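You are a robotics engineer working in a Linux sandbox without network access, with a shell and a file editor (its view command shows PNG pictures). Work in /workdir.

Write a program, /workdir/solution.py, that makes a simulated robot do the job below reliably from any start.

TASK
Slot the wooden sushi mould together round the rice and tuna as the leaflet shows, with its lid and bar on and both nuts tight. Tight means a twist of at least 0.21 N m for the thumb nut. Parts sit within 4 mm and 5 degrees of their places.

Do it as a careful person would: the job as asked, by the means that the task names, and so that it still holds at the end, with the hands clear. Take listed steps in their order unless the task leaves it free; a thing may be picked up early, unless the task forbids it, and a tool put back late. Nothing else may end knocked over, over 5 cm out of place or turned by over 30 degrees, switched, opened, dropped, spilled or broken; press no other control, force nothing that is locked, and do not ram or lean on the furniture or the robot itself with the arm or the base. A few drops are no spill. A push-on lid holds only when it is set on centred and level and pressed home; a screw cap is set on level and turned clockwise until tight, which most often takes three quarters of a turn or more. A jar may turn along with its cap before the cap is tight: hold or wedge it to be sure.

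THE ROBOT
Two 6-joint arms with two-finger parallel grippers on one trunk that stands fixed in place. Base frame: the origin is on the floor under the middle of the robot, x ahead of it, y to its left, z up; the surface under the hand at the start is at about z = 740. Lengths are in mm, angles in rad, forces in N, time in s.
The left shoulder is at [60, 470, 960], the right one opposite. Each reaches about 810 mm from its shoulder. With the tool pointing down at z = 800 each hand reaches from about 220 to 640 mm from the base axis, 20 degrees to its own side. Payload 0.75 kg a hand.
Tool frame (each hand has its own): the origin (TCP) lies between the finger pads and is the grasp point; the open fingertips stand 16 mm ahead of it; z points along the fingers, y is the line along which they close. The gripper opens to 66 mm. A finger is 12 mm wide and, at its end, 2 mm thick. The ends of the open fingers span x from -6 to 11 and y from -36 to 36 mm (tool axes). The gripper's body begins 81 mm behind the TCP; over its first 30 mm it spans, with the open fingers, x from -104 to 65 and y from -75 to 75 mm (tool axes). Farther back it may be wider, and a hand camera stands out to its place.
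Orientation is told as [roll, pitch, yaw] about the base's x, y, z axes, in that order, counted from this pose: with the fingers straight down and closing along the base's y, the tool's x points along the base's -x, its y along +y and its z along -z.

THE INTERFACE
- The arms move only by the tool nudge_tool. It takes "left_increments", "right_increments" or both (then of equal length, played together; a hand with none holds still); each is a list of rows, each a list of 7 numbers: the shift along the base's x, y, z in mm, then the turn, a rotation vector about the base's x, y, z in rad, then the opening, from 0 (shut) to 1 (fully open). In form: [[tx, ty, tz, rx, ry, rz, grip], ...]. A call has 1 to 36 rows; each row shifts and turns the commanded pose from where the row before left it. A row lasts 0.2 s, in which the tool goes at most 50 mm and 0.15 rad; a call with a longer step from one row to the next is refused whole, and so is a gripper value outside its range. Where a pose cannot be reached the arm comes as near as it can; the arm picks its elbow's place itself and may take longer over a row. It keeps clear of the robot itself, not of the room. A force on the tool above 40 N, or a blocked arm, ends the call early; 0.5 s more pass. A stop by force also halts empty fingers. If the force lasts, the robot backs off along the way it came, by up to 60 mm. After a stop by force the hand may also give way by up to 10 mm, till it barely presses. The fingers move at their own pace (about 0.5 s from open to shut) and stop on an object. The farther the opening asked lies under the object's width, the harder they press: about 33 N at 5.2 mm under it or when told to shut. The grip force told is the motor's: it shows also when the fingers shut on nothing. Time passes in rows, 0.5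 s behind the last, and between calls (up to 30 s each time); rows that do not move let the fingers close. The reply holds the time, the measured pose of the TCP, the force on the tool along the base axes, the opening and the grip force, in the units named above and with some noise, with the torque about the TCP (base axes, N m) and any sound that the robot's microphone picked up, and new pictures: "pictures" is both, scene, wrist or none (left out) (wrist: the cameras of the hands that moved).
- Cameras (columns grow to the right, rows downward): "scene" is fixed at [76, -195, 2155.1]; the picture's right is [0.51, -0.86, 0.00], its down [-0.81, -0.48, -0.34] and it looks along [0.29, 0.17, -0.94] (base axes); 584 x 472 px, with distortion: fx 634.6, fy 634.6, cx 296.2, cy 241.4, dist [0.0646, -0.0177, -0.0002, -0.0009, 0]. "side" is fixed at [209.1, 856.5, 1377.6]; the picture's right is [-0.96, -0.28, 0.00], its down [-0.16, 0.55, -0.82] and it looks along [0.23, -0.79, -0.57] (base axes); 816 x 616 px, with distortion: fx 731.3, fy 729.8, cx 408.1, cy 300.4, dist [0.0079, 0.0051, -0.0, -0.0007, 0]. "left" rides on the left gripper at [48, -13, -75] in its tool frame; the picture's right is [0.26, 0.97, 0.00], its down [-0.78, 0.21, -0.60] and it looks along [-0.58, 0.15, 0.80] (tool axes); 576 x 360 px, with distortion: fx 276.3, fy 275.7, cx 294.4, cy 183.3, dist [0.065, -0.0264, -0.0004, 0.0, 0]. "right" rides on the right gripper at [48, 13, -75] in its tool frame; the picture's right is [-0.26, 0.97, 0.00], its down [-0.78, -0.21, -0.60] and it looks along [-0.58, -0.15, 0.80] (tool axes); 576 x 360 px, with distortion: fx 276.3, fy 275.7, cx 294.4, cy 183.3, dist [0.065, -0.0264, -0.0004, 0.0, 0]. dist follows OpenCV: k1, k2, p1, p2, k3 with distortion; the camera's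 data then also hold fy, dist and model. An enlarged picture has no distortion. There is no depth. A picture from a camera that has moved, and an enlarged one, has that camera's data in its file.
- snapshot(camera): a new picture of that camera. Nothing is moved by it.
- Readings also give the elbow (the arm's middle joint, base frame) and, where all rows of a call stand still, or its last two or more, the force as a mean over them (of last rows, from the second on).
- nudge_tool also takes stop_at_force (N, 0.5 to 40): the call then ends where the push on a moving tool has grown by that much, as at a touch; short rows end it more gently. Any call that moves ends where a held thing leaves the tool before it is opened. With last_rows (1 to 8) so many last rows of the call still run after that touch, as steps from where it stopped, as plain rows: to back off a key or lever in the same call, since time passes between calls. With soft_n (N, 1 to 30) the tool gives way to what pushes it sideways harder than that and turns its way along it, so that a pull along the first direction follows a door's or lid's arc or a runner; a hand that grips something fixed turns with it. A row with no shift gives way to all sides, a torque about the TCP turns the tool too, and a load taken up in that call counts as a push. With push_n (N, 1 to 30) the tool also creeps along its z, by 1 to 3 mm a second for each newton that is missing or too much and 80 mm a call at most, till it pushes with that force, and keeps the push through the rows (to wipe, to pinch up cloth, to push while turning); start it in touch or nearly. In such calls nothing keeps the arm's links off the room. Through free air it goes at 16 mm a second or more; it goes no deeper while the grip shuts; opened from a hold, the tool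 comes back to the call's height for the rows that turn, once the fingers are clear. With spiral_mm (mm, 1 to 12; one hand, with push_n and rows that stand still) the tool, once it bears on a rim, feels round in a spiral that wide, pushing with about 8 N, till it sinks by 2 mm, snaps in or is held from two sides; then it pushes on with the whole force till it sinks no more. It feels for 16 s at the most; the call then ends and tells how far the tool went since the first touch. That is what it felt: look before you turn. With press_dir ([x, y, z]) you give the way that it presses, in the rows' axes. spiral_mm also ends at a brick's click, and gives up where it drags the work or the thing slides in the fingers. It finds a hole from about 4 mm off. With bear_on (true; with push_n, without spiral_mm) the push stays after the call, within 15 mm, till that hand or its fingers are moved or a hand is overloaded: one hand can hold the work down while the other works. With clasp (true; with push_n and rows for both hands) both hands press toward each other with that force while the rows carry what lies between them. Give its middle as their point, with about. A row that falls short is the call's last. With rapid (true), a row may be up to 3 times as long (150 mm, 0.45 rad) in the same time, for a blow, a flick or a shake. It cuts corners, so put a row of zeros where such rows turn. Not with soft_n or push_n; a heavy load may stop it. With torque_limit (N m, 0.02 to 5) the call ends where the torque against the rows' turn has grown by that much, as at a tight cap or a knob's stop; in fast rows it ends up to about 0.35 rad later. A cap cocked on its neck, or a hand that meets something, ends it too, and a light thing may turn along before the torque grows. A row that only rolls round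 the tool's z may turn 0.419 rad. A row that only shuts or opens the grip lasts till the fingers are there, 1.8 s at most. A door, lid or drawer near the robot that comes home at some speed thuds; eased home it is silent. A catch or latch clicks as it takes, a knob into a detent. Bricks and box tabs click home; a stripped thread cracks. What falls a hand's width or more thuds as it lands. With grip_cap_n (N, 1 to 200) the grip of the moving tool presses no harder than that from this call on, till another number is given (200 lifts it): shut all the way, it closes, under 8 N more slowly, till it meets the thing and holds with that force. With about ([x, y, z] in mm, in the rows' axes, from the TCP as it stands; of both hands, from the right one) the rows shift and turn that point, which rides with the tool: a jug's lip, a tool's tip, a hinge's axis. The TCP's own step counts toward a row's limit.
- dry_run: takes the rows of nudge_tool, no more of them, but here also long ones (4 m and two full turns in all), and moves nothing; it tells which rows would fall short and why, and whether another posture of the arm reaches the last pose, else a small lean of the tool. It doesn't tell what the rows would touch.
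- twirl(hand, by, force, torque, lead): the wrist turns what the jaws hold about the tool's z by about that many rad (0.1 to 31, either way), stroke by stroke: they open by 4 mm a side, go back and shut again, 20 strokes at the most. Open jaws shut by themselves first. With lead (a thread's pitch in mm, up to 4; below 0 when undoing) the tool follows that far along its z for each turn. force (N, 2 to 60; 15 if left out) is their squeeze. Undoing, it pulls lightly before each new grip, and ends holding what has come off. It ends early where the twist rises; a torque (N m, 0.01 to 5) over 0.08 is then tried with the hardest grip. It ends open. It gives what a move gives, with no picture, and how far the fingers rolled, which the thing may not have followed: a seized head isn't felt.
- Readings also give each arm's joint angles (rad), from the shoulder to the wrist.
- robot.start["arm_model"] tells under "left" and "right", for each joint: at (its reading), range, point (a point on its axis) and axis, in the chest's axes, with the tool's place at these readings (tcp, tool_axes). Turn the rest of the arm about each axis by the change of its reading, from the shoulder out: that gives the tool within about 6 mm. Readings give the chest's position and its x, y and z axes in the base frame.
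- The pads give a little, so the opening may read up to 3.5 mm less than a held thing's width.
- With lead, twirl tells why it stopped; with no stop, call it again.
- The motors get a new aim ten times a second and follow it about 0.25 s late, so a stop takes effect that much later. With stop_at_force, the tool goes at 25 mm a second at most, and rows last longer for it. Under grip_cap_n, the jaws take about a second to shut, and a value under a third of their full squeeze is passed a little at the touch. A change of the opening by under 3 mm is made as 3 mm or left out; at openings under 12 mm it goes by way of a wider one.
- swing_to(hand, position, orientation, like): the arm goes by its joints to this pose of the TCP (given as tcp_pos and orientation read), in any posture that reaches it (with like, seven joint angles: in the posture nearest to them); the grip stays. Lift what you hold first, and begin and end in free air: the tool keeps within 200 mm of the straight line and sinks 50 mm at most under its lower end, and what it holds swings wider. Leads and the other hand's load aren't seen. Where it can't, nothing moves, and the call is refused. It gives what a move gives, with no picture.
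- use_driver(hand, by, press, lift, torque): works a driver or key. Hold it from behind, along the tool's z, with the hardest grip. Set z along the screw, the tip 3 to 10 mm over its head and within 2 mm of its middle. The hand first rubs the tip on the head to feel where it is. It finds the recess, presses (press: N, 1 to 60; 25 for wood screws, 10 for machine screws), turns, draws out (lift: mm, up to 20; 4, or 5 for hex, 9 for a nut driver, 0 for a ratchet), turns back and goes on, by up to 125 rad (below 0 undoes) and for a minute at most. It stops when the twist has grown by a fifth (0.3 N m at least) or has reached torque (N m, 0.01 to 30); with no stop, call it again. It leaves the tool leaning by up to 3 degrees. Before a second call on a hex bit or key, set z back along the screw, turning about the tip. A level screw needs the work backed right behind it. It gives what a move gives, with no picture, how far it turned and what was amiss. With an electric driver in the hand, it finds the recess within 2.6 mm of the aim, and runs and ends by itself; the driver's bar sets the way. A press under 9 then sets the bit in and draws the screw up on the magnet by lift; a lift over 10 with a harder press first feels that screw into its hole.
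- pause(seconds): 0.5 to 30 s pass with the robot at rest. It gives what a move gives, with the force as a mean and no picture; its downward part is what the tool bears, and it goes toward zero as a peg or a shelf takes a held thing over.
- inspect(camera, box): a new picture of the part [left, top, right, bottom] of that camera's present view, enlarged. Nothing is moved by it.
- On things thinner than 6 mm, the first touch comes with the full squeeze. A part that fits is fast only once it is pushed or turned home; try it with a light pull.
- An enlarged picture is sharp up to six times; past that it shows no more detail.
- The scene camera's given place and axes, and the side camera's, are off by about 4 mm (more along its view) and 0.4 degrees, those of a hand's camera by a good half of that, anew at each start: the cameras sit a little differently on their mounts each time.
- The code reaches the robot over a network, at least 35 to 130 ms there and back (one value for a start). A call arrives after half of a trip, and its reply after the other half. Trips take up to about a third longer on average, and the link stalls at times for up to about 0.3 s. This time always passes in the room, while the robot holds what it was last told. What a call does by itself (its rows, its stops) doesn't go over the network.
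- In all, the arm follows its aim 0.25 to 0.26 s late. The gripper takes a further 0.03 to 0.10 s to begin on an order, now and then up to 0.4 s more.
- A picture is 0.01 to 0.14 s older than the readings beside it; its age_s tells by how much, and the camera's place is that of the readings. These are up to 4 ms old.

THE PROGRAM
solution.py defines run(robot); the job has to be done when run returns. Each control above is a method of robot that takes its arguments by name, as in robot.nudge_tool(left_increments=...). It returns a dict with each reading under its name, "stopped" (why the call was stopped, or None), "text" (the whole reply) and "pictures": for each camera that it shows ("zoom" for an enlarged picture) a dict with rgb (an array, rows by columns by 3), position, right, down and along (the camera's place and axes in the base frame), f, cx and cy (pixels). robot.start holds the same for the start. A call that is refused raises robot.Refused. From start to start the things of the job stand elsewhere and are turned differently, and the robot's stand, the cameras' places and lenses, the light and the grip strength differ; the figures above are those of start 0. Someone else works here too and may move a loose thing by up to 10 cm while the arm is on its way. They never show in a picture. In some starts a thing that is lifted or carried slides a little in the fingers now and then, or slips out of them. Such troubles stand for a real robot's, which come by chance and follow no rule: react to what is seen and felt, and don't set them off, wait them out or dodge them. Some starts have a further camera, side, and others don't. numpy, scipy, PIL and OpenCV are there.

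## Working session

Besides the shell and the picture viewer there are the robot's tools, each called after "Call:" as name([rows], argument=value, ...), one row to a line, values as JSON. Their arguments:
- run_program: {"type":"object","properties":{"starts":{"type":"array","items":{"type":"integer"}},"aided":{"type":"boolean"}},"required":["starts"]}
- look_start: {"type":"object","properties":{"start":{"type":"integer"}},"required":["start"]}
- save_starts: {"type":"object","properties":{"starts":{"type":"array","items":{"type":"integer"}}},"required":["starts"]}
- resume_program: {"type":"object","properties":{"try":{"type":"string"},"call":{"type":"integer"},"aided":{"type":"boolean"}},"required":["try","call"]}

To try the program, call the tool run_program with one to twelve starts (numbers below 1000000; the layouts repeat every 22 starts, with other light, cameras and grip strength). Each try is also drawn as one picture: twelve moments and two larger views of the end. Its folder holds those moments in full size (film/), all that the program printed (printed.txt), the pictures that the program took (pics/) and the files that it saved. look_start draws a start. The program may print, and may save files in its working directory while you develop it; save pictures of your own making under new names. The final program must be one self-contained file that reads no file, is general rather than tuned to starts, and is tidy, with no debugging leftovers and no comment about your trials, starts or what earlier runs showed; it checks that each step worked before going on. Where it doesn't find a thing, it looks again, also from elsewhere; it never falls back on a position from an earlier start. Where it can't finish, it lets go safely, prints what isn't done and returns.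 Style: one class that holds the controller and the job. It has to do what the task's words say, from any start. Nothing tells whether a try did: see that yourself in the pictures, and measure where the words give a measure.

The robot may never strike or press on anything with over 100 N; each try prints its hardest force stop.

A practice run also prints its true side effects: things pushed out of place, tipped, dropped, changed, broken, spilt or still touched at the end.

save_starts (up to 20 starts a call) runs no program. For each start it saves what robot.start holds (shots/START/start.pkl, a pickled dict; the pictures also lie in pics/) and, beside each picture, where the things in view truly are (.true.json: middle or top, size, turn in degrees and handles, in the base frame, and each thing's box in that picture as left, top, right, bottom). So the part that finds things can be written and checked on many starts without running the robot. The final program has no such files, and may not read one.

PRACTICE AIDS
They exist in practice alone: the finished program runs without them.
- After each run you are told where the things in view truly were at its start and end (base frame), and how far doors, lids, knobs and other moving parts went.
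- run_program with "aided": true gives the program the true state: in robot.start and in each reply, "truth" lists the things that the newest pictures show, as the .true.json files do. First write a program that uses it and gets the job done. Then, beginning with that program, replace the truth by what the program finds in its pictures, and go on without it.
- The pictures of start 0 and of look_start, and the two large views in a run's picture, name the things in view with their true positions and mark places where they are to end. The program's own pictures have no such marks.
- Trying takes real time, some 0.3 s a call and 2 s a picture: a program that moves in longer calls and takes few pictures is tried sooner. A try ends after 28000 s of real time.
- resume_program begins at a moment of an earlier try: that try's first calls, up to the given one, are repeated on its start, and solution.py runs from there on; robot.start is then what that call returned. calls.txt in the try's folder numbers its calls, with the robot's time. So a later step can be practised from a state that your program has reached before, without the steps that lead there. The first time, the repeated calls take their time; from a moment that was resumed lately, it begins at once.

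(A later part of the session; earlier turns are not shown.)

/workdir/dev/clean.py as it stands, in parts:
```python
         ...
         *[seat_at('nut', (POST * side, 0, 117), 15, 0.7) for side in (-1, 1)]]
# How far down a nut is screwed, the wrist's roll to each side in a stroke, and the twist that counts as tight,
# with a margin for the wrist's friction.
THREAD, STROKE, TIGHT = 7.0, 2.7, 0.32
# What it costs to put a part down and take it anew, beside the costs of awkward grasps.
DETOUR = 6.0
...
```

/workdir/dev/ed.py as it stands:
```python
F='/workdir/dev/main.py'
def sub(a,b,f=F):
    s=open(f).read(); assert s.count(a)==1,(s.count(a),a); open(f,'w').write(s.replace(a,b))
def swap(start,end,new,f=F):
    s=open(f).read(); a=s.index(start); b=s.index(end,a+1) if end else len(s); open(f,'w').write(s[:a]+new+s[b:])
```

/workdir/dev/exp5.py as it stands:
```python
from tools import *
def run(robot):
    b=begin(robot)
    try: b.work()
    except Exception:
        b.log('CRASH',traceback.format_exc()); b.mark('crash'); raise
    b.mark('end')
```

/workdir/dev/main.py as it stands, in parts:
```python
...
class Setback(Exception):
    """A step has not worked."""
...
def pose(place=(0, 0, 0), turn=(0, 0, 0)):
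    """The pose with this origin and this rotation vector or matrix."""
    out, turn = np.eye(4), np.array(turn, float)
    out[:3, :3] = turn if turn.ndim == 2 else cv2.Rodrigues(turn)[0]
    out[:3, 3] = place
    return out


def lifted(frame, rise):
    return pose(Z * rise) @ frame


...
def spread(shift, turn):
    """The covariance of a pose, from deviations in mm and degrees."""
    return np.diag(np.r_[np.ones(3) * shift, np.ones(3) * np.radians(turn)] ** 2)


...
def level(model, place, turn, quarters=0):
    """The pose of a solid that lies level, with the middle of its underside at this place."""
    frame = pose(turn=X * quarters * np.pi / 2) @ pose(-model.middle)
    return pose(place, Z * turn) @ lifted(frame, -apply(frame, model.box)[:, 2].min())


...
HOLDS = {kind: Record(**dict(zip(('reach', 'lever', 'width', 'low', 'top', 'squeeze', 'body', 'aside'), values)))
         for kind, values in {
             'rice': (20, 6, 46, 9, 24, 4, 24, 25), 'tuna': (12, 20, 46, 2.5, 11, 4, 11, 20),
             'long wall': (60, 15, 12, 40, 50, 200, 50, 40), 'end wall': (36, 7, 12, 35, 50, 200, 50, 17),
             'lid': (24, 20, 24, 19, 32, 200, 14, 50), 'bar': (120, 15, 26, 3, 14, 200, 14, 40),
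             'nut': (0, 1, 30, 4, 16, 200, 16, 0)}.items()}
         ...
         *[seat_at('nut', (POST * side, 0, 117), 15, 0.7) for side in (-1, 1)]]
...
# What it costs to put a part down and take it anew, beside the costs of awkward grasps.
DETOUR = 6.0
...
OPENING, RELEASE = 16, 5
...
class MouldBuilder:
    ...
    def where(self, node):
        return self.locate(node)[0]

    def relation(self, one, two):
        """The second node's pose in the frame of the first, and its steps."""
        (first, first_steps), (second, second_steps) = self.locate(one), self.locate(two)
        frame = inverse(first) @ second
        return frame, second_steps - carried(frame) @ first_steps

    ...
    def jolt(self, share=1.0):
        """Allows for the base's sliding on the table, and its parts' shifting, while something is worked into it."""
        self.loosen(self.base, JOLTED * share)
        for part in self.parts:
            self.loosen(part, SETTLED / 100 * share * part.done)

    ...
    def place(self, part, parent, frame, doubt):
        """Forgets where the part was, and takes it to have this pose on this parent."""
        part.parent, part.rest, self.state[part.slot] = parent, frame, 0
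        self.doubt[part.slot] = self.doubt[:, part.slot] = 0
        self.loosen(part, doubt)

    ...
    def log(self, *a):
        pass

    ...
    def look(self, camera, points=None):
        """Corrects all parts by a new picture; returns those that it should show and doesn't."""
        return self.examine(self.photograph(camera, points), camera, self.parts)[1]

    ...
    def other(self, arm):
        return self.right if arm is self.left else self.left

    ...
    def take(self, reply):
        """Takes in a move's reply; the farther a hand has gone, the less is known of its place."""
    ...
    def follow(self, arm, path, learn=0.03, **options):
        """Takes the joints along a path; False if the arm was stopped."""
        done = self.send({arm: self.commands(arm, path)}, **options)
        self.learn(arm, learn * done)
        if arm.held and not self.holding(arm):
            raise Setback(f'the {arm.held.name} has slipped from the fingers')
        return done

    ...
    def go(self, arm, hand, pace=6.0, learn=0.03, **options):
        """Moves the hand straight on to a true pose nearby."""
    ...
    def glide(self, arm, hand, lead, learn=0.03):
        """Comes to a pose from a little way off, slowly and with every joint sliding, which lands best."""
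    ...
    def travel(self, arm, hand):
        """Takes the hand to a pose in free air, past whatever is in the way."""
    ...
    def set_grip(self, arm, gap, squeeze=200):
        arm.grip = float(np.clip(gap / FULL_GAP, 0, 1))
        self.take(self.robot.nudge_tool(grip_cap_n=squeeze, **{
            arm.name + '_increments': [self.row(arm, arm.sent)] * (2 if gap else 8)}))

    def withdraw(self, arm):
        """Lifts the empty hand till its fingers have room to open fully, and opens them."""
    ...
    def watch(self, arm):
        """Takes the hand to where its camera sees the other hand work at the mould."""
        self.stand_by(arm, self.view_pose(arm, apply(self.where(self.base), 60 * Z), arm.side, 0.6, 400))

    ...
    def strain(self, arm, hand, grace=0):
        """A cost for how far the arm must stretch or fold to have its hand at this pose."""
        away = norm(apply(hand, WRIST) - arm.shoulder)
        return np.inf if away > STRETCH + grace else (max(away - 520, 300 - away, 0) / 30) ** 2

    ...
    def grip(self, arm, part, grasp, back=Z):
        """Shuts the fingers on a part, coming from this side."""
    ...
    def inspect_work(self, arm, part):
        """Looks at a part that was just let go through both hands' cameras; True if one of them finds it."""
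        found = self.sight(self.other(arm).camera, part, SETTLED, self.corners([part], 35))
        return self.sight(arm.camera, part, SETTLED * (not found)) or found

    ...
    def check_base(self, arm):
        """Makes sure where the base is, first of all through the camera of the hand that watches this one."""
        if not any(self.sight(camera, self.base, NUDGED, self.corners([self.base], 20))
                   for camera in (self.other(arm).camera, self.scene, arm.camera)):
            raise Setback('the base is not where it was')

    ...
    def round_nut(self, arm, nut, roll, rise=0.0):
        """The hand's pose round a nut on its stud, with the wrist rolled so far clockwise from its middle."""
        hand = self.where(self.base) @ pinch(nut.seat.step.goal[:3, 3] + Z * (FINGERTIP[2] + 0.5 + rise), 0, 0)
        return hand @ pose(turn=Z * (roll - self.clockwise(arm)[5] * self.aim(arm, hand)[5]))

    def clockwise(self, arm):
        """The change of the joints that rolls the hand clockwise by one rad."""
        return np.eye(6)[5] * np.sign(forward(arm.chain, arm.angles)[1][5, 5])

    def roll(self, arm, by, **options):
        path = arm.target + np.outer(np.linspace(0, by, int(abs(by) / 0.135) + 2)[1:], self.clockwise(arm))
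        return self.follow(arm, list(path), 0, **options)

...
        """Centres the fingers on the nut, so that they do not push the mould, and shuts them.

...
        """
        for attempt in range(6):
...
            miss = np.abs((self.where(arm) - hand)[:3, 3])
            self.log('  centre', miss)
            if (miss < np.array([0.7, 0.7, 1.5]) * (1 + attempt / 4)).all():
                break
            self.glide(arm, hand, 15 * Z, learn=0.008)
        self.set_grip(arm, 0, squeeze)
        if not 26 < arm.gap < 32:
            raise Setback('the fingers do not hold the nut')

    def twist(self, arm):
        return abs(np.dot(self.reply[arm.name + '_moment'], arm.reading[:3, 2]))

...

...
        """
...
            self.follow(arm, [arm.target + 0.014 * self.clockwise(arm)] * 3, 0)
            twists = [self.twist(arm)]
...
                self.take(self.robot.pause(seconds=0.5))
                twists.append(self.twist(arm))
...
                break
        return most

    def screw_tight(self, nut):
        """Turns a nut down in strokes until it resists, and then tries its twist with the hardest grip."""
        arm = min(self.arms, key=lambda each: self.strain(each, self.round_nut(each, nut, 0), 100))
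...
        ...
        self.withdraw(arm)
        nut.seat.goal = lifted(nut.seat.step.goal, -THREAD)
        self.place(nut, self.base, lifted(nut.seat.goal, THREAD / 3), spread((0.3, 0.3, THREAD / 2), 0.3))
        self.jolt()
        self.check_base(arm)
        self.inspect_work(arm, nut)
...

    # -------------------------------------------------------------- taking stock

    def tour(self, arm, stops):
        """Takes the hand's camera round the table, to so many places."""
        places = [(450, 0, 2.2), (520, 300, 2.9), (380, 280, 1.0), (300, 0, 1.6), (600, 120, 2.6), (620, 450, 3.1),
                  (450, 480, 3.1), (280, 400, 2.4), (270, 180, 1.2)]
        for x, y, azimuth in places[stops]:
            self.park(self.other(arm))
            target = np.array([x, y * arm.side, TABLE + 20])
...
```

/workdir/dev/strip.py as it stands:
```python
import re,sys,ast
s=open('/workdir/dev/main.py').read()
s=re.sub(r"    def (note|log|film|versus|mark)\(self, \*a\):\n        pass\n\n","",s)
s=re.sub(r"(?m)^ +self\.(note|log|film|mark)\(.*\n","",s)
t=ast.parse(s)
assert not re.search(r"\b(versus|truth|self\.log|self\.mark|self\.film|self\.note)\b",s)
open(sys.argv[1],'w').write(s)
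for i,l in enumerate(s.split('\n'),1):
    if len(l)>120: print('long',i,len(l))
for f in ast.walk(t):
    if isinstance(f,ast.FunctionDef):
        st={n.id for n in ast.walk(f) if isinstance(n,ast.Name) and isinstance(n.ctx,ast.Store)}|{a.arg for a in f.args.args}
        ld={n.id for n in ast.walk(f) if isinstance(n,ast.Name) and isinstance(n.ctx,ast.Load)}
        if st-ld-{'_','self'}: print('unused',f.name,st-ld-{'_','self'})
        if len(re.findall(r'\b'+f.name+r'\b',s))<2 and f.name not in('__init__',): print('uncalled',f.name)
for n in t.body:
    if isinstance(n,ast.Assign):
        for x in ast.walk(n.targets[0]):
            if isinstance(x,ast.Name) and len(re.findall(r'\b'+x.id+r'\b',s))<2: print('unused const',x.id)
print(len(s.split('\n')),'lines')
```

```bash
cd /workdir/dev; cat > e.py <<'E'
from ed import *
swap("    def grip_nut(self","    # -------------------------------------------------------------- taking stock",'''    def grip_nut(self, arm, nut, squeeze, depth=0.0):
        """Centres the fingers on the nut, so that they do not push the mould, and shuts them.

        With some depth it lies that much farther along the pads, which then bear more twist.
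        """
        for attempt in range(6):
            hand = self.round_nut(arm, nut, -STROKE) @ pose(-depth * X)
            miss = np.abs((self.where(arm) - hand)[:3, 3])
            self.log('  centre', miss)
            if (miss < np.array([0.7, 0.7, 1.5]) * (1 + attempt / 4)).all():
                break
            self.glide(arm, hand, 15 * Z, learn=0.008)
        self.set_grip(arm, 0, squeeze)
        if not 26 < arm.gap < 32:
            raise Setback('the fingers do not hold the nut')

    def twist(self, arm):
        return abs(np.dot(self.reply[arm.name + '_moment'], arm.reading[:3, 2]))

    def twist_on(self, arm):
        """Twists the gripped nut on in small steps till it is tight; returns the most twist that it stood.

        The fingers' hold comes and goes as they slip over a knurl, so the steps cover a whole one.
        """
        most, gap = 0, arm.gap
        for _ in range(round(KNURL / 0.014)):
            self.follow(arm, [arm.target + 0.014 * self.clockwise(arm)] * 3, 0)
            twists = [self.twist(arm)]
            while np.mean(twists) > max(most, FIRM) and len(twists) < 3:
                self.take(self.robot.pause(seconds=0.5))
                twists.append(self.twist(arm))
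            most = max(most, np.mean(twists))
            self.log('    twist', np.round(twists, 2).tolist(), round(arm.angles[5], 3), arm.gap, self.reply[arm.name + '_gripper_force'])
            if most > TIGHT or arm.gap < gap - 1.3:
                break
        return most

    def screw_tight(self, nut):
        """Turns a nut down in strokes until it resists, and then tries its twist with the hardest grip."""
        arm = min(self.arms, key=lambda each: self.strain(each, self.round_nut(each, nut, 0), 100))
        gap, resists, twists = HOLDS['nut'].width + OPENING, False, []
        self.watch(self.other(arm))
        self.set_grip(arm, gap)
        self.travel(arm, self.round_nut(arm, nut, -STROKE, 35))
        self.look(arm.camera)
        for _ in range(18):
            if resists:
                self.grip_nut(arm, nut, 200, depth=2.5)
                twists.append(self.twist_on(arm))
                self.log('TWIST', twists[-1])
                if twists[-1] > TIGHT or sum(twist > FIRM for twist in twists) > 2:
                    break
                resists = twists[-1] > SNUG
                self.set_grip(arm, gap)
                self.roll(arm, -KNURL)
                continue
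            self.grip_nut(arm, nut, 22)
            resists = not self.roll(arm, 2 * STROKE, torque_limit=SNUG)
            self.log('STROKE', _, resists, round(arm.angles[5], 2), arm.gap, self.twist(arm), self.reply[arm.name + '_contact_force'])
            self.set_grip(arm, gap)
            if resists:
                self.go(arm, lifted(self.where(arm), 40))
                self.travel(arm, self.round_nut(arm, nut, -STROKE, 35))
                self.jolt()
                self.check_base(arm)
                self.look(arm.camera)
            else:
                self.roll(arm, -2 * STROKE)
        else:
            # Upside down, a nut drops over the thread and spins on the bar.
            quarters = 2 * (max(twists, default=0) < FIRM)
            frame = level(nut.model, nut.seat.step.goal[:3, 3] - THREAD * Z, 0, quarters)
            self.place(nut, self.base, frame, spread(0.5, 0.5))
            raise Setback('the nut does not get tight')
        self.set_grip(arm, gap)
        self.withdraw(arm)
        nut.seat.goal = lifted(nut.seat.step.goal, -THREAD)
        self.place(nut, self.base, lifted(nut.seat.goal, THREAD / 3), spread((0.3, 0.3, THREAD / 2), 0.3))
        self.jolt()
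        self.check_base(arm)
        self.inspect_work(arm, nut)
        self.log('TIGHT', self.relation(self.base, nut)[0][:3, 3])

''')
sub("""# How far down a nut is screwed, the wrist's roll to each side in a stroke, and the twist that counts as tight,
# with a margin for the wrist's friction.
THREAD, STROKE, TIGHT = 7.0, 2.7, 0.32
""","""# How far down a nut is screwed, the wrist's roll to each side in a stroke, and a roll that covers one of its knurls.
THREAD, STROKE, KNURL = 7.0, 2.7, 0.48
# The twists (N m) at which a nut has come down, counts as tight if it stands them thrice, and counts as tight at once.
# The last two lie above the 0.21 that is asked for, as the readings include the wrist's friction.
SNUG, FIRM, TIGHT = 0.15, 0.27, 0.32
""")
E
python e.py; grep -n "nut.seat = None" main.py; python strip.py /tmp/clean.py; cat > rep.sh <<'E'
#!/bin/bash
# rep.sh NNN [regex] [width]
for d in /workdir/runs/$1_start*; do echo "== $(basename $d)"; grep -E "${2:-SETBACK|CRASH|STOP|SHOVE|HANDOVER|ADOPTED|IN HAND}" $d/log.txt | cut -c1-${3:-170}; done
E
cat > seg.sh <<'E'
#!/bin/bash
# seg.sh RUN t0 t1 [exclude] [width]
awk -v a=$2 -v b=$3 '{t=substr($1,2)+0} t>=a && t<=b' /workdir/runs/$1/log.txt | grep -vE "${4:-^$}" | cut -c1-${5:-190}
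E
sed -n '/def find_all/,/def free_hands/p' main.py | grep -n doubtful
```

```text
2214 lines
4:            for part in [part for part in self.parts if part.doubtful]:
14:            part.doubtful = part.doubtful or bool(part.seat) and not part.done
20:                    part.doubtful = self.sight(self.scene, part, NUDGED, self.corners([part], 60)) is False
```

```bash
cd /workdir/dev; cat > e.py <<'E'
from ed import *
sub("""            # Upside down, a nut drops over the thread and spins on the bar.
            quarters = 2 * (max(twists, default=0) < FIRM)
            frame = level(nut.model, nut.seat.step.goal[:3, 3] - THREAD * Z, 0, quarters)
            self.place(nut, self.base, frame, spread(0.5, 0.5))
            raise""","""            # Upside down, a nut drops over the thread and spins on the bar.
            upturned = max(twists, default=0) < (SNUG + FIRM) / 2
            frame = level(nut.model, nut.seat.step.goal[:3, 3] - THREAD * Z, 0, 2 * upturned)
            self.place(nut, self.base, frame, spread(0.5, 0.5))
            nut.seat = None if upturned else nut.seat
            raise""")
E
python e.py; python strip.py /tmp/clean.py; cp main.py main_v045.py; cd ..; cat > solution.py <<'E'
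import sys; sys.path.insert(0,'/workdir/dev')
from exp5 import run
E
sync
```

```text
2215 lines
```

Call:
run_program(starts=[204,207,212,213,214,215,216,217,218,219,220,221], aided=true)

```text
start 204: the program ran to its end; ended at 2067 s after 1070 calls; force stops 0; side effects: none; picture: runs/045_start204/film.png
truly, at the start (base frame, mm): mould base middle [396.0, 139.0, 815.0], turned -154.0 degrees; rice bar middle [336.0, 437.0, 760.0], turned -6.0 degrees; tuna slice middle [659.0, 385.0, 752.0], turned -94.0 degrees; tuna slice middle [390.0, 308.0, 754.0], turned 16.0 degrees; long wall middle [398.0, -173.0, 774.0], turned -89.0 degrees; long wall middle [453.0, -172.0, 774.0], turned -89.0 degrees; end wall middle [512.0, -125.0, 774.0], turned -89.0 degrees; end wall middle [567.0, -124.0, 774.0], turned -89.0 degrees; mould lid middle [511.0, 473.0, 765.0], turned -121.0 degrees; clamp bar middle [631.0, 100.0, 756.0], turned 90.0 degrees; thumb nut middle [583.0, -249.0, 757.0], turned -109.0 degrees; thumb nut middle [658.0, -142.0, 757.0], turned 1.0 degrees; black cutting board middle [507.0, 109.0, 748.0], turned -89.0 degrees
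truly, at the end (base frame, mm): mould base middle [281.0, -17.0, 806.0], turned -89.0 degrees; rice bar middle [282.0, -17.0, 780.0], turned 92.0 degrees; tuna slice middle [283.0, -56.0, 797.0], turned -89.0 degrees; tuna slice middle [281.0, 21.0, 797.0], turned -89.0 degrees; long wall middle [251.0, -18.0, 785.0], turned 91.0 degrees; long wall middle [312.0, -16.0, 785.0], turned -89.0 degrees; end wall middle [283.0, -103.0, 785.0], turned -178.0 degrees; end wall middle [279.0, 69.0, 785.0], turned -179.0 degrees; mould lid middle [281.0, -16.0, 819.0], turned 92.0 degrees; clamp bar middle [281.0, -17.0, 843.0], turned 92.0 degrees; thumb nut middle [285.0, -143.0, 858.0], turned -20.0 degrees; thumb nut middle [278.0, 109.0, 858.0], turned 83.0 degrees
Setback: the tuna has slipped from the fingers.
The mould is together and both nuts are tight.

start 207: the program ran to its end; ended at 1968 s after 977 calls; force stops 0; side effects: none; picture: runs/045_start207/film.png
truly, at the start (base frame, mm): mould base middle [452.0, 70.0, 815.0], turned -90.0 degrees; rice bar middle [366.0, 379.0, 761.0], turned 59.0 degrees; tuna slice middle [490.0, 353.0, 754.0], turned 1.0 degrees; tuna slice middle [345.0, 240.0, 752.0], turned -86.0 degrees; long wall middle [392.0, -210.0, 774.0], turned -90.0 degrees; long wall middle [447.0, -210.0, 774.0], turned -90.0 degrees; end wall middle [507.0, -165.0, 774.0], turned -90.0 degrees; end wall middle [562.0, -165.0, 774.0], turned -90.0 degrees; mould lid middle [556.0, 430.0, 765.0], turned 179.0 degrees; clamp bar middle [616.0, 100.0, 756.0], turned 106.0 degrees; thumb nut middle [501.0, -373.0, 748.0], turned -113.0 degrees; thumb nut middle [668.0, -202.0, 753.0], turned 56.0 degrees; black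 cutting board middle [507.0, 70.0, 748.0], turned -90.0 degrees
truly, at the end (base frame, mm): mould base middle [279.0, -15.0, 806.0], turned -89.0 degrees; rice bar middle [279.0, -14.0, 780.0], turned 91.0 degrees; tuna slice middle [280.0, -54.0, 797.0], turned -90.0 degrees; tuna slice middle [280.0, 23.0, 797.0], turned 90.0 degrees; long wall middle [248.0, -15.0, 785.0], turned 91.0 degrees; long wall middle [310.0, -14.0, 785.0], turned -90.0 degrees; end wall middle [280.0, -101.0, 785.0], turned -179.0 degrees; end wall middle [279.0, 71.0, 785.0], turned -179.0 degrees; mould lid middle [279.0, -14.0, 819.0], turned 91.0 degrees; clamp bar middle [279.0, -15.0, 843.0], turned 91.0 degrees; thumb nut middle [281.0, -141.0, 858.0], turned -26.0 degrees; thumb nut middle [278.0, 111.0, 858.0], turned -137.0 degrees
Setback: the rice has slipped from the fingers.
Setback: the tuna is not where it was.
The mould is together and both nuts are tight.

start 212: the program ran to its end; ended at 1796 s after 925 calls; force stops 0; side effects: none; picture: runs/045_start212/film.png
truly, at the start (base frame, mm): mould base middle [397.0, 149.0, 814.0], turned 97.0 degrees; rice bar middle [373.0, 428.0, 752.0], turned 84.0 degrees; tuna slice middle [541.0, 459.0, 754.0], turned -89.0 degrees; tuna slice middle [556.0, 339.0, 754.0], turned 86.0 degrees; long wall middle [449.0, -157.0, 774.0], turned -89.0 degrees; long wall middle [504.0, -156.0, 774.0], turned -89.0 degrees; end wall middle [563.0, -110.0, 774.0], turned -89.0 degrees; end wall middle [618.0, -109.0, 774.0], turned -89.0 degrees; mould lid middle [624.0, 436.0, 765.0], turned -86.0 degrees; clamp bar middle [696.0, 267.0, 756.0], turned -87.0 degrees; thumb nut middle [618.0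, -267.0, 757.0], turned 142.0 degrees; thumb nut middle [552.0, -313.0, 748.0], turned -18.0 degrees; black cutting board middle [560.0, 125.0, 748.0], turned -89.0 degrees
truly, at the end (base frame, mm): mould base middle [336.0, 20.0, 806.0], turned 90.0 degrees; rice bar middle [336.0, 19.0, 780.0], turned 90.0 degrees; tuna slice middle [336.0, -18.0, 797.0], turned 90.0 degrees; tuna slice middle [336.0, 58.0, 797.0], turned -90.0 degrees; long wall middle [305.0, 20.0, 785.0], turned -90.0 degrees; long wall middle [367.0, 20.0, 785.0], turned -90.0 degrees; end wall middle [336.0, -66.0, 785.0], turned 180.0 degrees; end wall middle [336.0, 106.0, 785.0], turned 180.0 degrees; mould lid middle [336.0, 19.0, 819.0], turned -90.0 degrees; clamp bar middle [336.0, 20.0, 843.0], turned 90.0 degrees; thumb nut middle [336.0, 146.0, 858.0], turned -134.0 degrees; thumb nut middle [336.0, -106.0, 858.0], turned 68.0 degrees
The mould is together and both nuts are tight.

start 213: the program ran to its end; ended at 1820 s after 930 calls; force stops 0; side effects: none; picture: runs/045_start213/film.png
truly, at the start (base frame, mm): mould base middle [452.0, 20.0, 815.0], turned -90.0 degrees; rice bar middle [362.0, 354.0, 761.0], turned 154.0 degrees; tuna slice middle [494.0, 409.0, 754.0], turned 124.0 degrees; tuna slice middle [518.0, 295.0, 754.0], turned -15.0 degrees; long wall middle [392.0, -260.0, 774.0], turned -90.0 degrees; long wall middle [447.0, -260.0, 774.0], turned -90.0 degrees; end wall middle [507.0, -215.0, 774.0], turned -90.0 degrees; end wall middle [562.0, -215.0, 774.0], turned -90.0 degrees; mould lid middle [624.0, 254.0, 765.0], turned -84.0 degrees; clamp bar middle [614.0, -72.0, 756.0], turned -91.0 degrees; thumb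 nut middle [529.0, -332.0, 757.0], turned 42.0 degrees; thumb nut middle [628.0, -259.0, 757.0], turned 69.0 degrees; black cutting board middle [507.0, 20.0, 748.0], turned -90.0 degrees
truly, at the end (base frame, mm): mould base middle [273.0, -26.0, 806.0], turned -90.0 degrees; rice bar middle [273.0, -26.0, 780.0], turned 91.0 degrees; tuna slice middle [273.0, -66.0, 797.0], turned -90.0 degrees; tuna slice middle [272.0, 13.0, 797.0], turned 90.0 degrees; long wall middle [242.0, -26.0, 785.0], turned 90.0 degrees; long wall middle [304.0, -26.0, 785.0], turned 90.0 degrees; end wall middle [273.0, -112.0, 785.0], turned -180.0 degrees; end wall middle [272.0, 60.0, 785.0], turned -180.0 degrees; mould lid middle [272.0, -26.0, 819.0], turned -89.0 degrees; clamp bar middle [272.0, -26.0, 843.0], turned -90.0 degrees; thumb nut middle [274.0, -152.0, 858.0], turned 128.0 degrees; thumb nut middle [271.0, 100.0, 858.0], turned 154.0 degrees
Setback: the nut has slipped from the fingers.
Setback: the nut has slipped from the fingers.
The mould is together and both nuts are tight.

start 214: the program ran to its end; ended at 1845 s after 987 calls; force stops 0; side effects: none; picture: runs/045_start214/film.png
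truly, at the start (base frame, mm): mould base middle [370.0, 75.0, 815.0], turned 20.0 degrees; rice bar middle [350.0, 349.0, 760.0], turned -54.0 degrees; tuna slice middle [535.0, 423.0, 754.0], turned 108.0 degrees; tuna slice middle [492.0, 296.0, 754.0], turned -90.0 degrees; long wall middle [392.0, -210.0, 774.0], turned -90.0 degrees; long wall middle [447.0, -210.0, 774.0], turned -90.0 degrees; end wall middle [507.0, -165.0, 774.0], turned -90.0 degrees; end wall middle [562.0, -165.0, 774.0], turned -90.0 degrees; mould lid middle [631.0, 388.0, 765.0], turned -89.0 degrees; clamp bar middle [573.0, 133.0, 756.0], turned -91.0 degrees; thumb nut middle [607.0, -215.0, 757.0], turned -140.0 degrees; thumb nut middle [593.0, -304.0, 757.0], turned -106.0 degrees; black cutting board middle [507.0, 70.0, 748.0], turned -90.0 degrees
truly, at the end (base frame, mm): mould base middle [279.0, -26.0, 806.0], turned 90.0 degrees; rice bar middle [278.0, -25.0, 780.0], turned 89.0 degrees; tuna slice middle [279.0, 13.0, 797.0], turned -91.0 degrees; tuna slice middle [278.0, -65.0, 797.0], turned 89.0 degrees; long wall middle [248.0, -25.0, 785.0], turned 89.0 degrees; long wall middle [309.0, -26.0, 785.0], turned -91.0 degrees; end wall middle [278.0, -112.0, 785.0], turned 179.0 degrees; end wall middle [279.0, 60.0, 785.0], turned 180.0 degrees; mould lid middle [279.0, -26.0, 819.0], turned -91.0 degrees; clamp bar middle [279.0, -26.0, 843.0], turned -90.0 degrees; thumb nut middle [278.0, -152.0, 858.0], turned -54.0 degrees; thumb nut middle [279.0, 100.0, 858.0], turned -21.0 degrees
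Setback: the tuna is not where it was.
Setback: the tuna has slipped from the fingers.
Setback: the nut has to be taken another way.
The mould is together and both nuts are tight.

start 215: the program ran to its end; ended at 2179 s after 1057 calls; force stops 0; side effects: none; picture: runs/045_start215/film.png
truly, at the start (base frame, mm): mould base middle [373.0, 47.0, 815.0], turned 6.0 degrees; rice bar middle [413.0, 457.0, 761.0], turned -21.0 degrees; tuna slice middle [542.0, 471.0, 754.0], turned 94.0 degrees; tuna slice middle [493.0, 322.0, 754.0], turned -90.0 degrees; long wall middle [391.0, -183.0, 774.0], turned -90.0 degrees; long wall middle [446.0, -184.0, 774.0], turned -90.0 degrees; end wall middle [506.0, -139.0, 774.0], turned -90.0 degrees; end wall middle [561.0, -139.0, 774.0], turned -90.0 degrees; mould lid middle [665.0, 476.0, 764.0], turned 88.0 degrees; clamp bar middle [567.0, 96.0, 756.0], turned -90.0 degrees; thumb nut middle [634.0, -285.0, 757.0], turned 158.0 degrees; thumb nut middle [656.0, -190.0, 757.0], turned 130.0 degrees; black cutting board middle [507.0, 96.0, 748.0], turned -90.0 degrees
truly, at the end (base frame, mm): mould base middle [277.0, -25.0, 806.0], turned 90.0 degrees; rice bar middle [277.0, -24.0, 780.0], turned -90.0 degrees; tuna slice middle [277.0, -63.0, 797.0], turned -89.0 degrees; tuna slice middle [277.0, 13.0, 797.0], turned 90.0 degrees; long wall middle [246.0, -25.0, 785.0], turned 90.0 degrees; long wall middle [308.0, -25.0, 785.0], turned -90.0 degrees; end wall middle [277.0, -111.0, 785.0], turned 0.0 degrees; end wall middle [277.0, 61.0, 785.0], turned 180.0 degrees; mould lid middle [276.0, -24.0, 819.0], turned 90.0 degrees; clamp bar middle [277.0, -25.0, 843.0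], turned -90.0 degrees; thumb nut middle [277.0, 101.0, 858.0], turned -112.0 degrees; thumb nut middle [277.0, -151.0, 858.0], turned -141.0 degrees
Setback: the long wall has slipped from the fingers.
Setback: the end wall has slipped from the fingers.
Setback: the lid has slipped from the fingers.
The mould is together and both nuts are tight.

start 216: the program ran to its end; ended at 1972 s after 983 calls; force stops 0; side effects: none; picture: runs/045_start216/film.png
truly, at the start (base frame, mm): mould base middle [444.0, 56.0, 815.0], turned -92.0 degrees; rice bar middle [367.0, 369.0, 761.0], turned -141.0 degrees; tuna slice middle [519.0, 462.0, 753.0], turned -103.0 degrees; tuna slice middle [491.0, 280.0, 754.0], turned -92.0 degrees; long wall middle [375.0, -222.0, 774.0], turned -92.0 degrees; long wall middle [430.0, -224.0, 774.0], turned -92.0 degrees; end wall middle [491.0, -181.0, 774.0], turned -92.0 degrees; end wall middle [546.0, -183.0, 774.0], turned -92.0 degrees; mould lid middle [583.0, 331.0, 765.0], turned -92.0 degrees; clamp bar middle [587.0, 91.0, 756.0], turned -100.0 degrees; thumb nut middle [627.0, -212.0, 757.0], turned 4.0 degrees; thumb nut middle [600.0, -294.0, 757.0], turned 18.0 degrees; black cutting board middle [499.0, 54.0, 748.0], turned -92.0 degrees
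truly, at the end (base frame, mm): mould base middle [269.0, -23.0, 806.0], turned -91.0 degrees; rice bar middle [270.0, -21.0, 780.0], turned 90.0 degrees; tuna slice middle [270.0, -62.0, 797.0], turned -90.0 degrees; tuna slice middle [270.0, 14.0, 797.0], turned 90.0 degrees; long wall middle [238.0, -23.0, 785.0], turned 90.0 degrees; long wall middle [300.0, -24.0, 785.0], turned 90.0 degrees; end wall middle [269.0, -110.0, 800.0], turned 179.0 degrees; end wall middle [270.0, 63.0, 785.0], turned 180.0 degrees; mould lid middle [269.0, -23.0, 819.0], turned -91.0 degrees; clamp bar middle [269.0, -23.0, 843.0], turned -91.0 degrees; thumb nut middle [271.0, 103.0, 858.0], turned 91.0 degrees; thumb nut middle [268.0, -149.0, 858.0], turned 100.0 degrees
The mould is together and both nuts are tight.

start 217: the program ran to its end; ended at 1770 s after 876 calls; force stops 0; side effects: none; picture: runs/045_start217/film.png
truly, at the start (base frame, mm): mould base middle [452.0, 70.0, 815.0], turned -90.0 degrees; rice bar middle [342.0, 352.0, 760.0], turned -11.0 degrees; tuna slice middle [670.0, 344.0, 752.0], turned -51.0 degrees; tuna slice middle [408.0, 265.0, 754.0], turned -162.0 degrees; long wall middle [392.0, -210.0, 774.0], turned -90.0 degrees; long wall middle [447.0, -210.0, 774.0], turned -90.0 degrees; end wall middle [507.0, -165.0, 774.0], turned -90.0 degrees; end wall middle [562.0, -165.0, 774.0], turned -90.0 degrees; mould lid middle [534.0, 447.0, 765.0], turned 27.0 degrees; clamp bar middle [605.0, 43.0, 756.0], turned 112.0 degrees; thumb nut middle [641.0, -299.0, 757.0], turned -74.0 degrees; thumb nut middle [639.0, -166.0, 757.0], turned 84.0 degrees; black cutting board middle [507.0, 70.0, 748.0], turned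 -90.0 degrees
truly, at the end (base frame, mm): mould base middle [276.0, 10.0, 806.0], turned -89.0 degrees; rice bar middle [277.0, 11.0, 780.0], turned 90.0 degrees; tuna slice middle [277.0, -30.0, 797.0], turned -90.0 degrees; tuna slice middle [277.0, 47.0, 797.0], turned -90.0 degrees; long wall middle [245.0, 9.0, 785.0], turned -90.0 degrees; long wall middle [306.0, 10.0, 785.0], turned -90.0 degrees; end wall middle [276.0, -76.0, 785.0], turned -180.0 degrees; end wall middle [275.0, 96.0, 785.0], turned -179.0 degrees; mould lid middle [275.0, 10.0, 819.0], turned 90.0 degrees; clamp bar middle [276.0, 10.0, 843.0], turned 91.0 degrees; thumb nut middle [274.0, 136.0, 858.0], turned 8.0 degrees; thumb nut middle [277.0, -116.0, 858.0], turned 173.0 degrees
The mould is together and both nuts are tight.

start 218: the program ran to its end; ended at 1735 s after 904 calls; force stops 0; side effects: none; picture: runs/045_start218/film.png
truly, at the start (base frame, mm): mould base middle [341.0, 135.0, 814.0], turned -72.0 degrees; rice bar middle [352.0, 476.0, 759.0], turned 57.0 degrees; tuna slice middle [516.0, 496.0, 751.0], turned -45.0 degrees; tuna slice middle [492.0, 296.0, 754.0], turned -90.0 degrees; long wall middle [392.0, -210.0, 774.0], turned -90.0 degrees; long wall middle [447.0, -210.0, 774.0], turned -90.0 degrees; end wall middle [507.0, -165.0, 774.0], turned -90.0 degrees; end wall middle [562.0, -165.0, 774.0], turned -90.0 degrees; mould lid middle [646.0, 416.0, 765.0], turned -50.0 degrees; clamp bar middle [567.0, 70.0, 756.0], turned -90.0 degrees; thumb nut middle [637.0, -166.0, 757.0], turned 75.0 degrees; thumb nut middle [514.0, -21.0, 757.0], turned 19.0 degrees; black cutting board middle [507.0, 70.0, 748.0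], turned -90.0 degrees
truly, at the end (base frame, mm): mould base middle [278.0, -18.0, 806.0], turned -90.0 degrees; rice bar middle [278.0, -17.0, 780.0], turned 91.0 degrees; tuna slice middle [279.0, -56.0, 797.0], turned -90.0 degrees; tuna slice middle [278.0, 20.0, 797.0], turned 90.0 degrees; long wall middle [247.0, -18.0, 785.0], turned 90.0 degrees; long wall middle [309.0, -18.0, 785.0], turned -90.0 degrees; end wall middle [278.0, -104.0, 785.0], turned -180.0 degrees; end wall middle [277.0, 68.0, 785.0], turned -180.0 degrees; mould lid middle [277.0, -18.0, 819.0], turned -90.0 degrees; clamp bar middle [278.0, -18.0, 843.0], turned -89.0 degrees; thumb nut middle [277.0, 108.0, 858.0], turned 159.0 degrees; thumb nut middle [279.0, -144.0, 858.0], turned 105.0 degrees
Setback: the tuna has slipped from the fingers.
The mould is together and both nuts are tight.

start 219: the program ran to its end; ended at 1647 s after 865 calls; force stops 0; side effects: none; picture: runs/045_start219/film.png
truly, at the start (base frame, mm): mould base middle [442.0, 17.0, 815.0], turned 176.0 degrees; rice bar middle [368.0, 348.0, 757.0], turned 111.0 degrees; tuna slice middle [488.0, 270.0, 754.0], turned 67.0 degrees; tuna slice middle [598.0, 312.0, 754.0], turned -178.0 degrees; long wall middle [445.0, -220.0, 774.0], turned -90.0 degrees; long wall middle [500.0, -219.0, 774.0], turned -90.0 degrees; end wall middle [559.0, -174.0, 774.0], turned -90.0 degrees; end wall middle [614.0, -174.0, 774.0], turned -90.0 degrees; mould lid middle [646.0, 447.0, 765.0], turned -125.0 degrees; clamp bar middle [618.0, 61.0, 756.0], turned -90.0 degrees; thumb nut middle [702.0, -297.0, 757.0], turned 130.0 degrees; thumb nut middle [584.0, -274.0, 757.0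], turned 142.0 degrees; black cutting board middle [558.0, 61.0, 748.0], turned -90.0 degrees
truly, at the end (base frame, mm): mould base middle [330.0, -26.0, 806.0], turned -90.0 degrees; rice bar middle [331.0, -25.0, 780.0], turned -90.0 degrees; tuna slice middle [331.0, 13.0, 797.0], turned -90.0 degrees; tuna slice middle [330.0, -65.0, 797.0], turned 90.0 degrees; long wall middle [299.0, -26.0, 785.0], turned 90.0 degrees; long wall middle [361.0, -26.0, 785.0], turned -90.0 degrees; end wall middle [330.0, -112.0, 785.0], turned 179.0 degrees; end wall middle [330.0, 60.0, 785.0], turned -180.0 degrees; mould lid middle [329.0, -25.0, 819.0], turned 90.0 degrees; clamp bar middle [330.0, -26.0, 843.0], turned -90.0 degrees; thumb nut middle [330.0, -152.0, 858.0], turned -143.0 degrees; thumb nut middle [330.0, 100.0, 858.0], turned -138.0 degrees
Setback: the nut is not where it was.
The mould is together and both nuts are tight.

start 220: the program ran to its end; ended at 1662 s after 814 calls; force stops 0; side effects: none; picture: runs/045_start220/film.png
truly, at the start (base frame, mm): mould base middle [374.0, 71.0, 815.0], turned 156.0 degrees; rice bar middle [353.0, 347.0, 760.0], turned 48.0 degrees; tuna slice middle [500.0, 376.0, 754.0], turned -93.0 degrees; tuna slice middle [494.0, 268.0, 754.0], turned -93.0 degrees; long wall middle [369.0, -232.0, 774.0], turned -93.0 degrees; long wall middle [424.0, -235.0, 774.0], turned -93.0 degrees; end wall middle [486.0, -193.0, 774.0], turned -93.0 degrees; end wall middle [541.0, -195.0, 774.0], turned -93.0 degrees; mould lid middle [634.0, 404.0, 765.0], turned -41.0 degrees; clamp bar middle [558.0, 39.0, 756.0], turned -93.0 degrees; thumb nut middle [604.0, -266.0, 757.0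], turned -157.0 degrees; thumb nut middle [588.0, -348.0, 757.0], turned -64.0 degrees; black cutting board middle [498.0, 42.0, 748.0], turned -93.0 degrees
truly, at the end (base frame, mm): mould base middle [266.0, -10.0, 806.0], turned 88.0 degrees; rice bar middle [266.0, -11.0, 780.0], turned 88.0 degrees; tuna slice middle [264.0, -52.0, 797.0], turned -92.0 degrees; tuna slice middle [267.0, 24.0, 797.0], turned 88.0 degrees; long wall middle [235.0, -9.0, 785.0], turned -92.0 degrees; long wall middle [297.0, -12.0, 785.0], turned 88.0 degrees; end wall middle [263.0, -96.0, 785.0], turned 178.0 degrees; end wall middle [269.0, 75.0, 785.0], turned 179.0 degrees; mould lid middle [266.0, -11.0, 819.0], turned -92.0 degrees; clamp bar middle [266.0, -11.0, 843.0], turned -92.0 degrees; thumb nut middle [262.0, -136.0, 858.0], turned -75.0 degrees; thumb nut middle [271.0, 115.0, 858.0], turned 20.0 degrees
The mould is together and both nuts are tight.

start 221: the program ran to its end; ended at 1638 s after 836 calls; force stops 0; side effects: none; picture: runs/045_start221/film.png
truly, at the start (base frame, mm): mould base middle [364.0, 71.0, 815.0], turned 163.0 degrees; rice bar middle [375.0, 299.0, 761.0], turned -108.0 degrees; tuna slice middle [492.0, 354.0, 754.0], turned -90.0 degrees; tuna slice middle [492.0, 246.0, 754.0], turned -90.0 degrees; long wall middle [392.0, -260.0, 774.0], turned -90.0 degrees; long wall middle [447.0, -260.0, 774.0], turned -90.0 degrees; end wall middle [507.0, -215.0, 774.0], turned -90.0 degrees; end wall middle [562.0, -215.0, 774.0], turned -90.0 degrees; mould lid middle [609.0, 384.0, 765.0], turned -5.0 degrees; clamp bar middle [580.0, 92.0, 756.0], turned 91.0 degrees; thumb nut middle [517.0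, -361.0, 757.0], turned 88.0 degrees; thumb nut middle [605.0, -390.0, 753.0], turned 39.0 degrees; black cutting board middle [507.0, 20.0, 748.0], turned -90.0 degrees
truly, at the end (base frame, mm): mould base middle [277.0, -21.0, 806.0], turned 91.0 degrees; rice bar middle [278.0, -20.0, 780.0], turned 91.0 degrees; tuna slice middle [277.0, 17.0, 797.0], turned 90.0 degrees; tuna slice middle [278.0, -61.0, 797.0], turned -89.0 degrees; long wall middle [246.0, -21.0, 785.0], turned 90.0 degrees; long wall middle [308.0, -20.0, 785.0], turned -90.0 degrees; end wall middle [278.0, -107.0, 785.0], turned -180.0 degrees; end wall middle [276.0, 65.0, 785.0], turned -180.0 degrees; mould lid middle [277.0, -20.0, 819.0], turned -90.0 degrees; clamp bar middle [277.0, -21.0, 843.0], turned 91.0 degrees; thumb nut middle [279.0, -147.0, 858.0], turned 175.0 degrees; thumb nut middle [275.0, 105.0, 858.0], turned 163.0 degrees
Setback: the tuna is not where it was.
The mould is together and both nuts are tight.
```

```bash
cd /workdir; cp dev/clean_v042.py solution.py; grep -nE "end wall|MARK" runs/045_start216/log.txt | cut -c1-200; echo; bash dev/rep.sh 045 'TWIST' | tr '\n' ' '
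```

```text
34:[12]   clues end wall [(0.72, [486.0, -182.0], 0), (0.62, [542.0, -184.0], 0), (0.23, [488.0, -118.0], 0), (0.15, [494.0, -192.0], 1)]
38:[12] FOUND end wall  [ 485.6 -182.   773.4] merit 0.76 up [0.0, 0.0, 1.0] ERR[-0.4 -0.2  0.7] yaw 0.0 tilt 0.1/0
39:[12]   clues end wall [(0.62, [542.0, -184.0], 0), (0.2, [540.0, -248.0], 0), (0.19, [542.0, -120.0], 0), (0.13, [542.0, -194.0], 1)]
43:[12] FOUND end wall  [ 540.4 -183.9  773.4] merit 0.73 up [-0.0, 0.0, 1.0] ERR[-0.4 -0.   0.8] yaw -0.0 tilt 0.3/0
201:[311] MARK ready call 150
239:[367] MARK seat0 call 186
275:[412] MARK seat1 call 219
317:[471] MARK seat2 call 258
367:[559] MARK seat3 call 308
418:[648] MARK seat4 call 360
419:[648] PLAN end wall right cost 0.4 direct [ 8.3  0.  49.6] pitch 0.3 roll 0 lie 0 gap 28
462:[720]   RELEASED end wall True [ 0.6 -0.4 11.5 -0.4 -0.2 -0.6]
467:[745]   SHIFTED left end wall [-0.2 -0.1 -5.1  0.5 -0.2  0.1]
470:[745]   PRESSED end wall True [ 0.3 -0.1  0.4 -0.  -0.3 -0.3]
471:[745]   sits end wall [0.3 0.4 0.7]
472:[745] FINISH end wall True [0.3 0.4 0.7]
473:[745] MARK seat5 call 414
474:[745] PLAN end wall right cost 2.0 direct [10.3  0.  48.6] pitch 0.45 roll 0 lie 0 gap 28
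518:[859]   SHIFTED left end wall [-1.2 -0.   1.   0.1  2.7 -0.3]
522:[867]   SHIFTED right end wall [ 1.9 -0.8 -2.4 -0.9 -0.6  0.5]
524:[867]   SHIFTED left end wall [-2.4 -0.1  0.6 -0.1  1.1 -0.2]
554:[928]   SHIFTED right end wall [ 5.9  0.4  0.6  0.5 -4.9  0.2]
556:[928]   SHIFTED left end wall [-0.5 -0.1  0.9 -0.  -2.  -0.2]
600:[997]   RELEASED end wall True [ 0.8 -1.7 11.4 -1.3  0.6  1.7]
605:[1020]   SHIFTED left end wall [-0.3  0.  -2.   0.5  0.2 -0.2]
608:[1020]   PRESSED end wall True [ 0.3 -0.6  3.4 -0.3  0.5  0.8]
615:[1043]   PRESSED end wall True [ 0.5 -0.5  0.8  0.  -0.3  0.1]
623:[1068]   sits end wall [0.5 0.6 0.9]
624:[1068] FINISH end wall True [0.5 0.6 0.9]
625:[1068] MARK seat6 call 558
665:[1128] MARK seat7 call 596
731:[1246] MARK seat8 call 665
829:[1574] MARK seat9 call 799
972:[1952] MARK seat10 call 978
975:[1972] MARK end call 983

== 045_start204 [1677] TWIST 0.35 [2044] TWIST 0.35 == 045_start207 [1577] TWIST 0.36 [1944] TWIST 0.33 == 045_start212 [1340] TWIST 0.39 [1774] TWIST 0.34 == 045_start213 [1252] TWIST 0.38 [1795] TWIST 0.32 == 045_start214 [1392] TWIST 0.32 [1821] TWIST 0.33 == 045_start215 [1757] TWIST 0.34 [2154] TWIST 0.33 == 045_start216 [1569] TWIST 0.34 [1948] TWIST 0.35 == 045_start217 [1348] TWIST 0.34 [1745] TWIST 0.38 == 045_start218 [1364] TWIST 0.38 [1712] TWIST 0.36 == 045_start219 [1272] TWIST 0.34 [1621] TWIST 0.34 == 045_start220 [1268] TWIST 0.33 [1637] TWIST 0.36 == 045_start221 [1272] TWIST 0.34 [1614] TWIST 0.35 
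```

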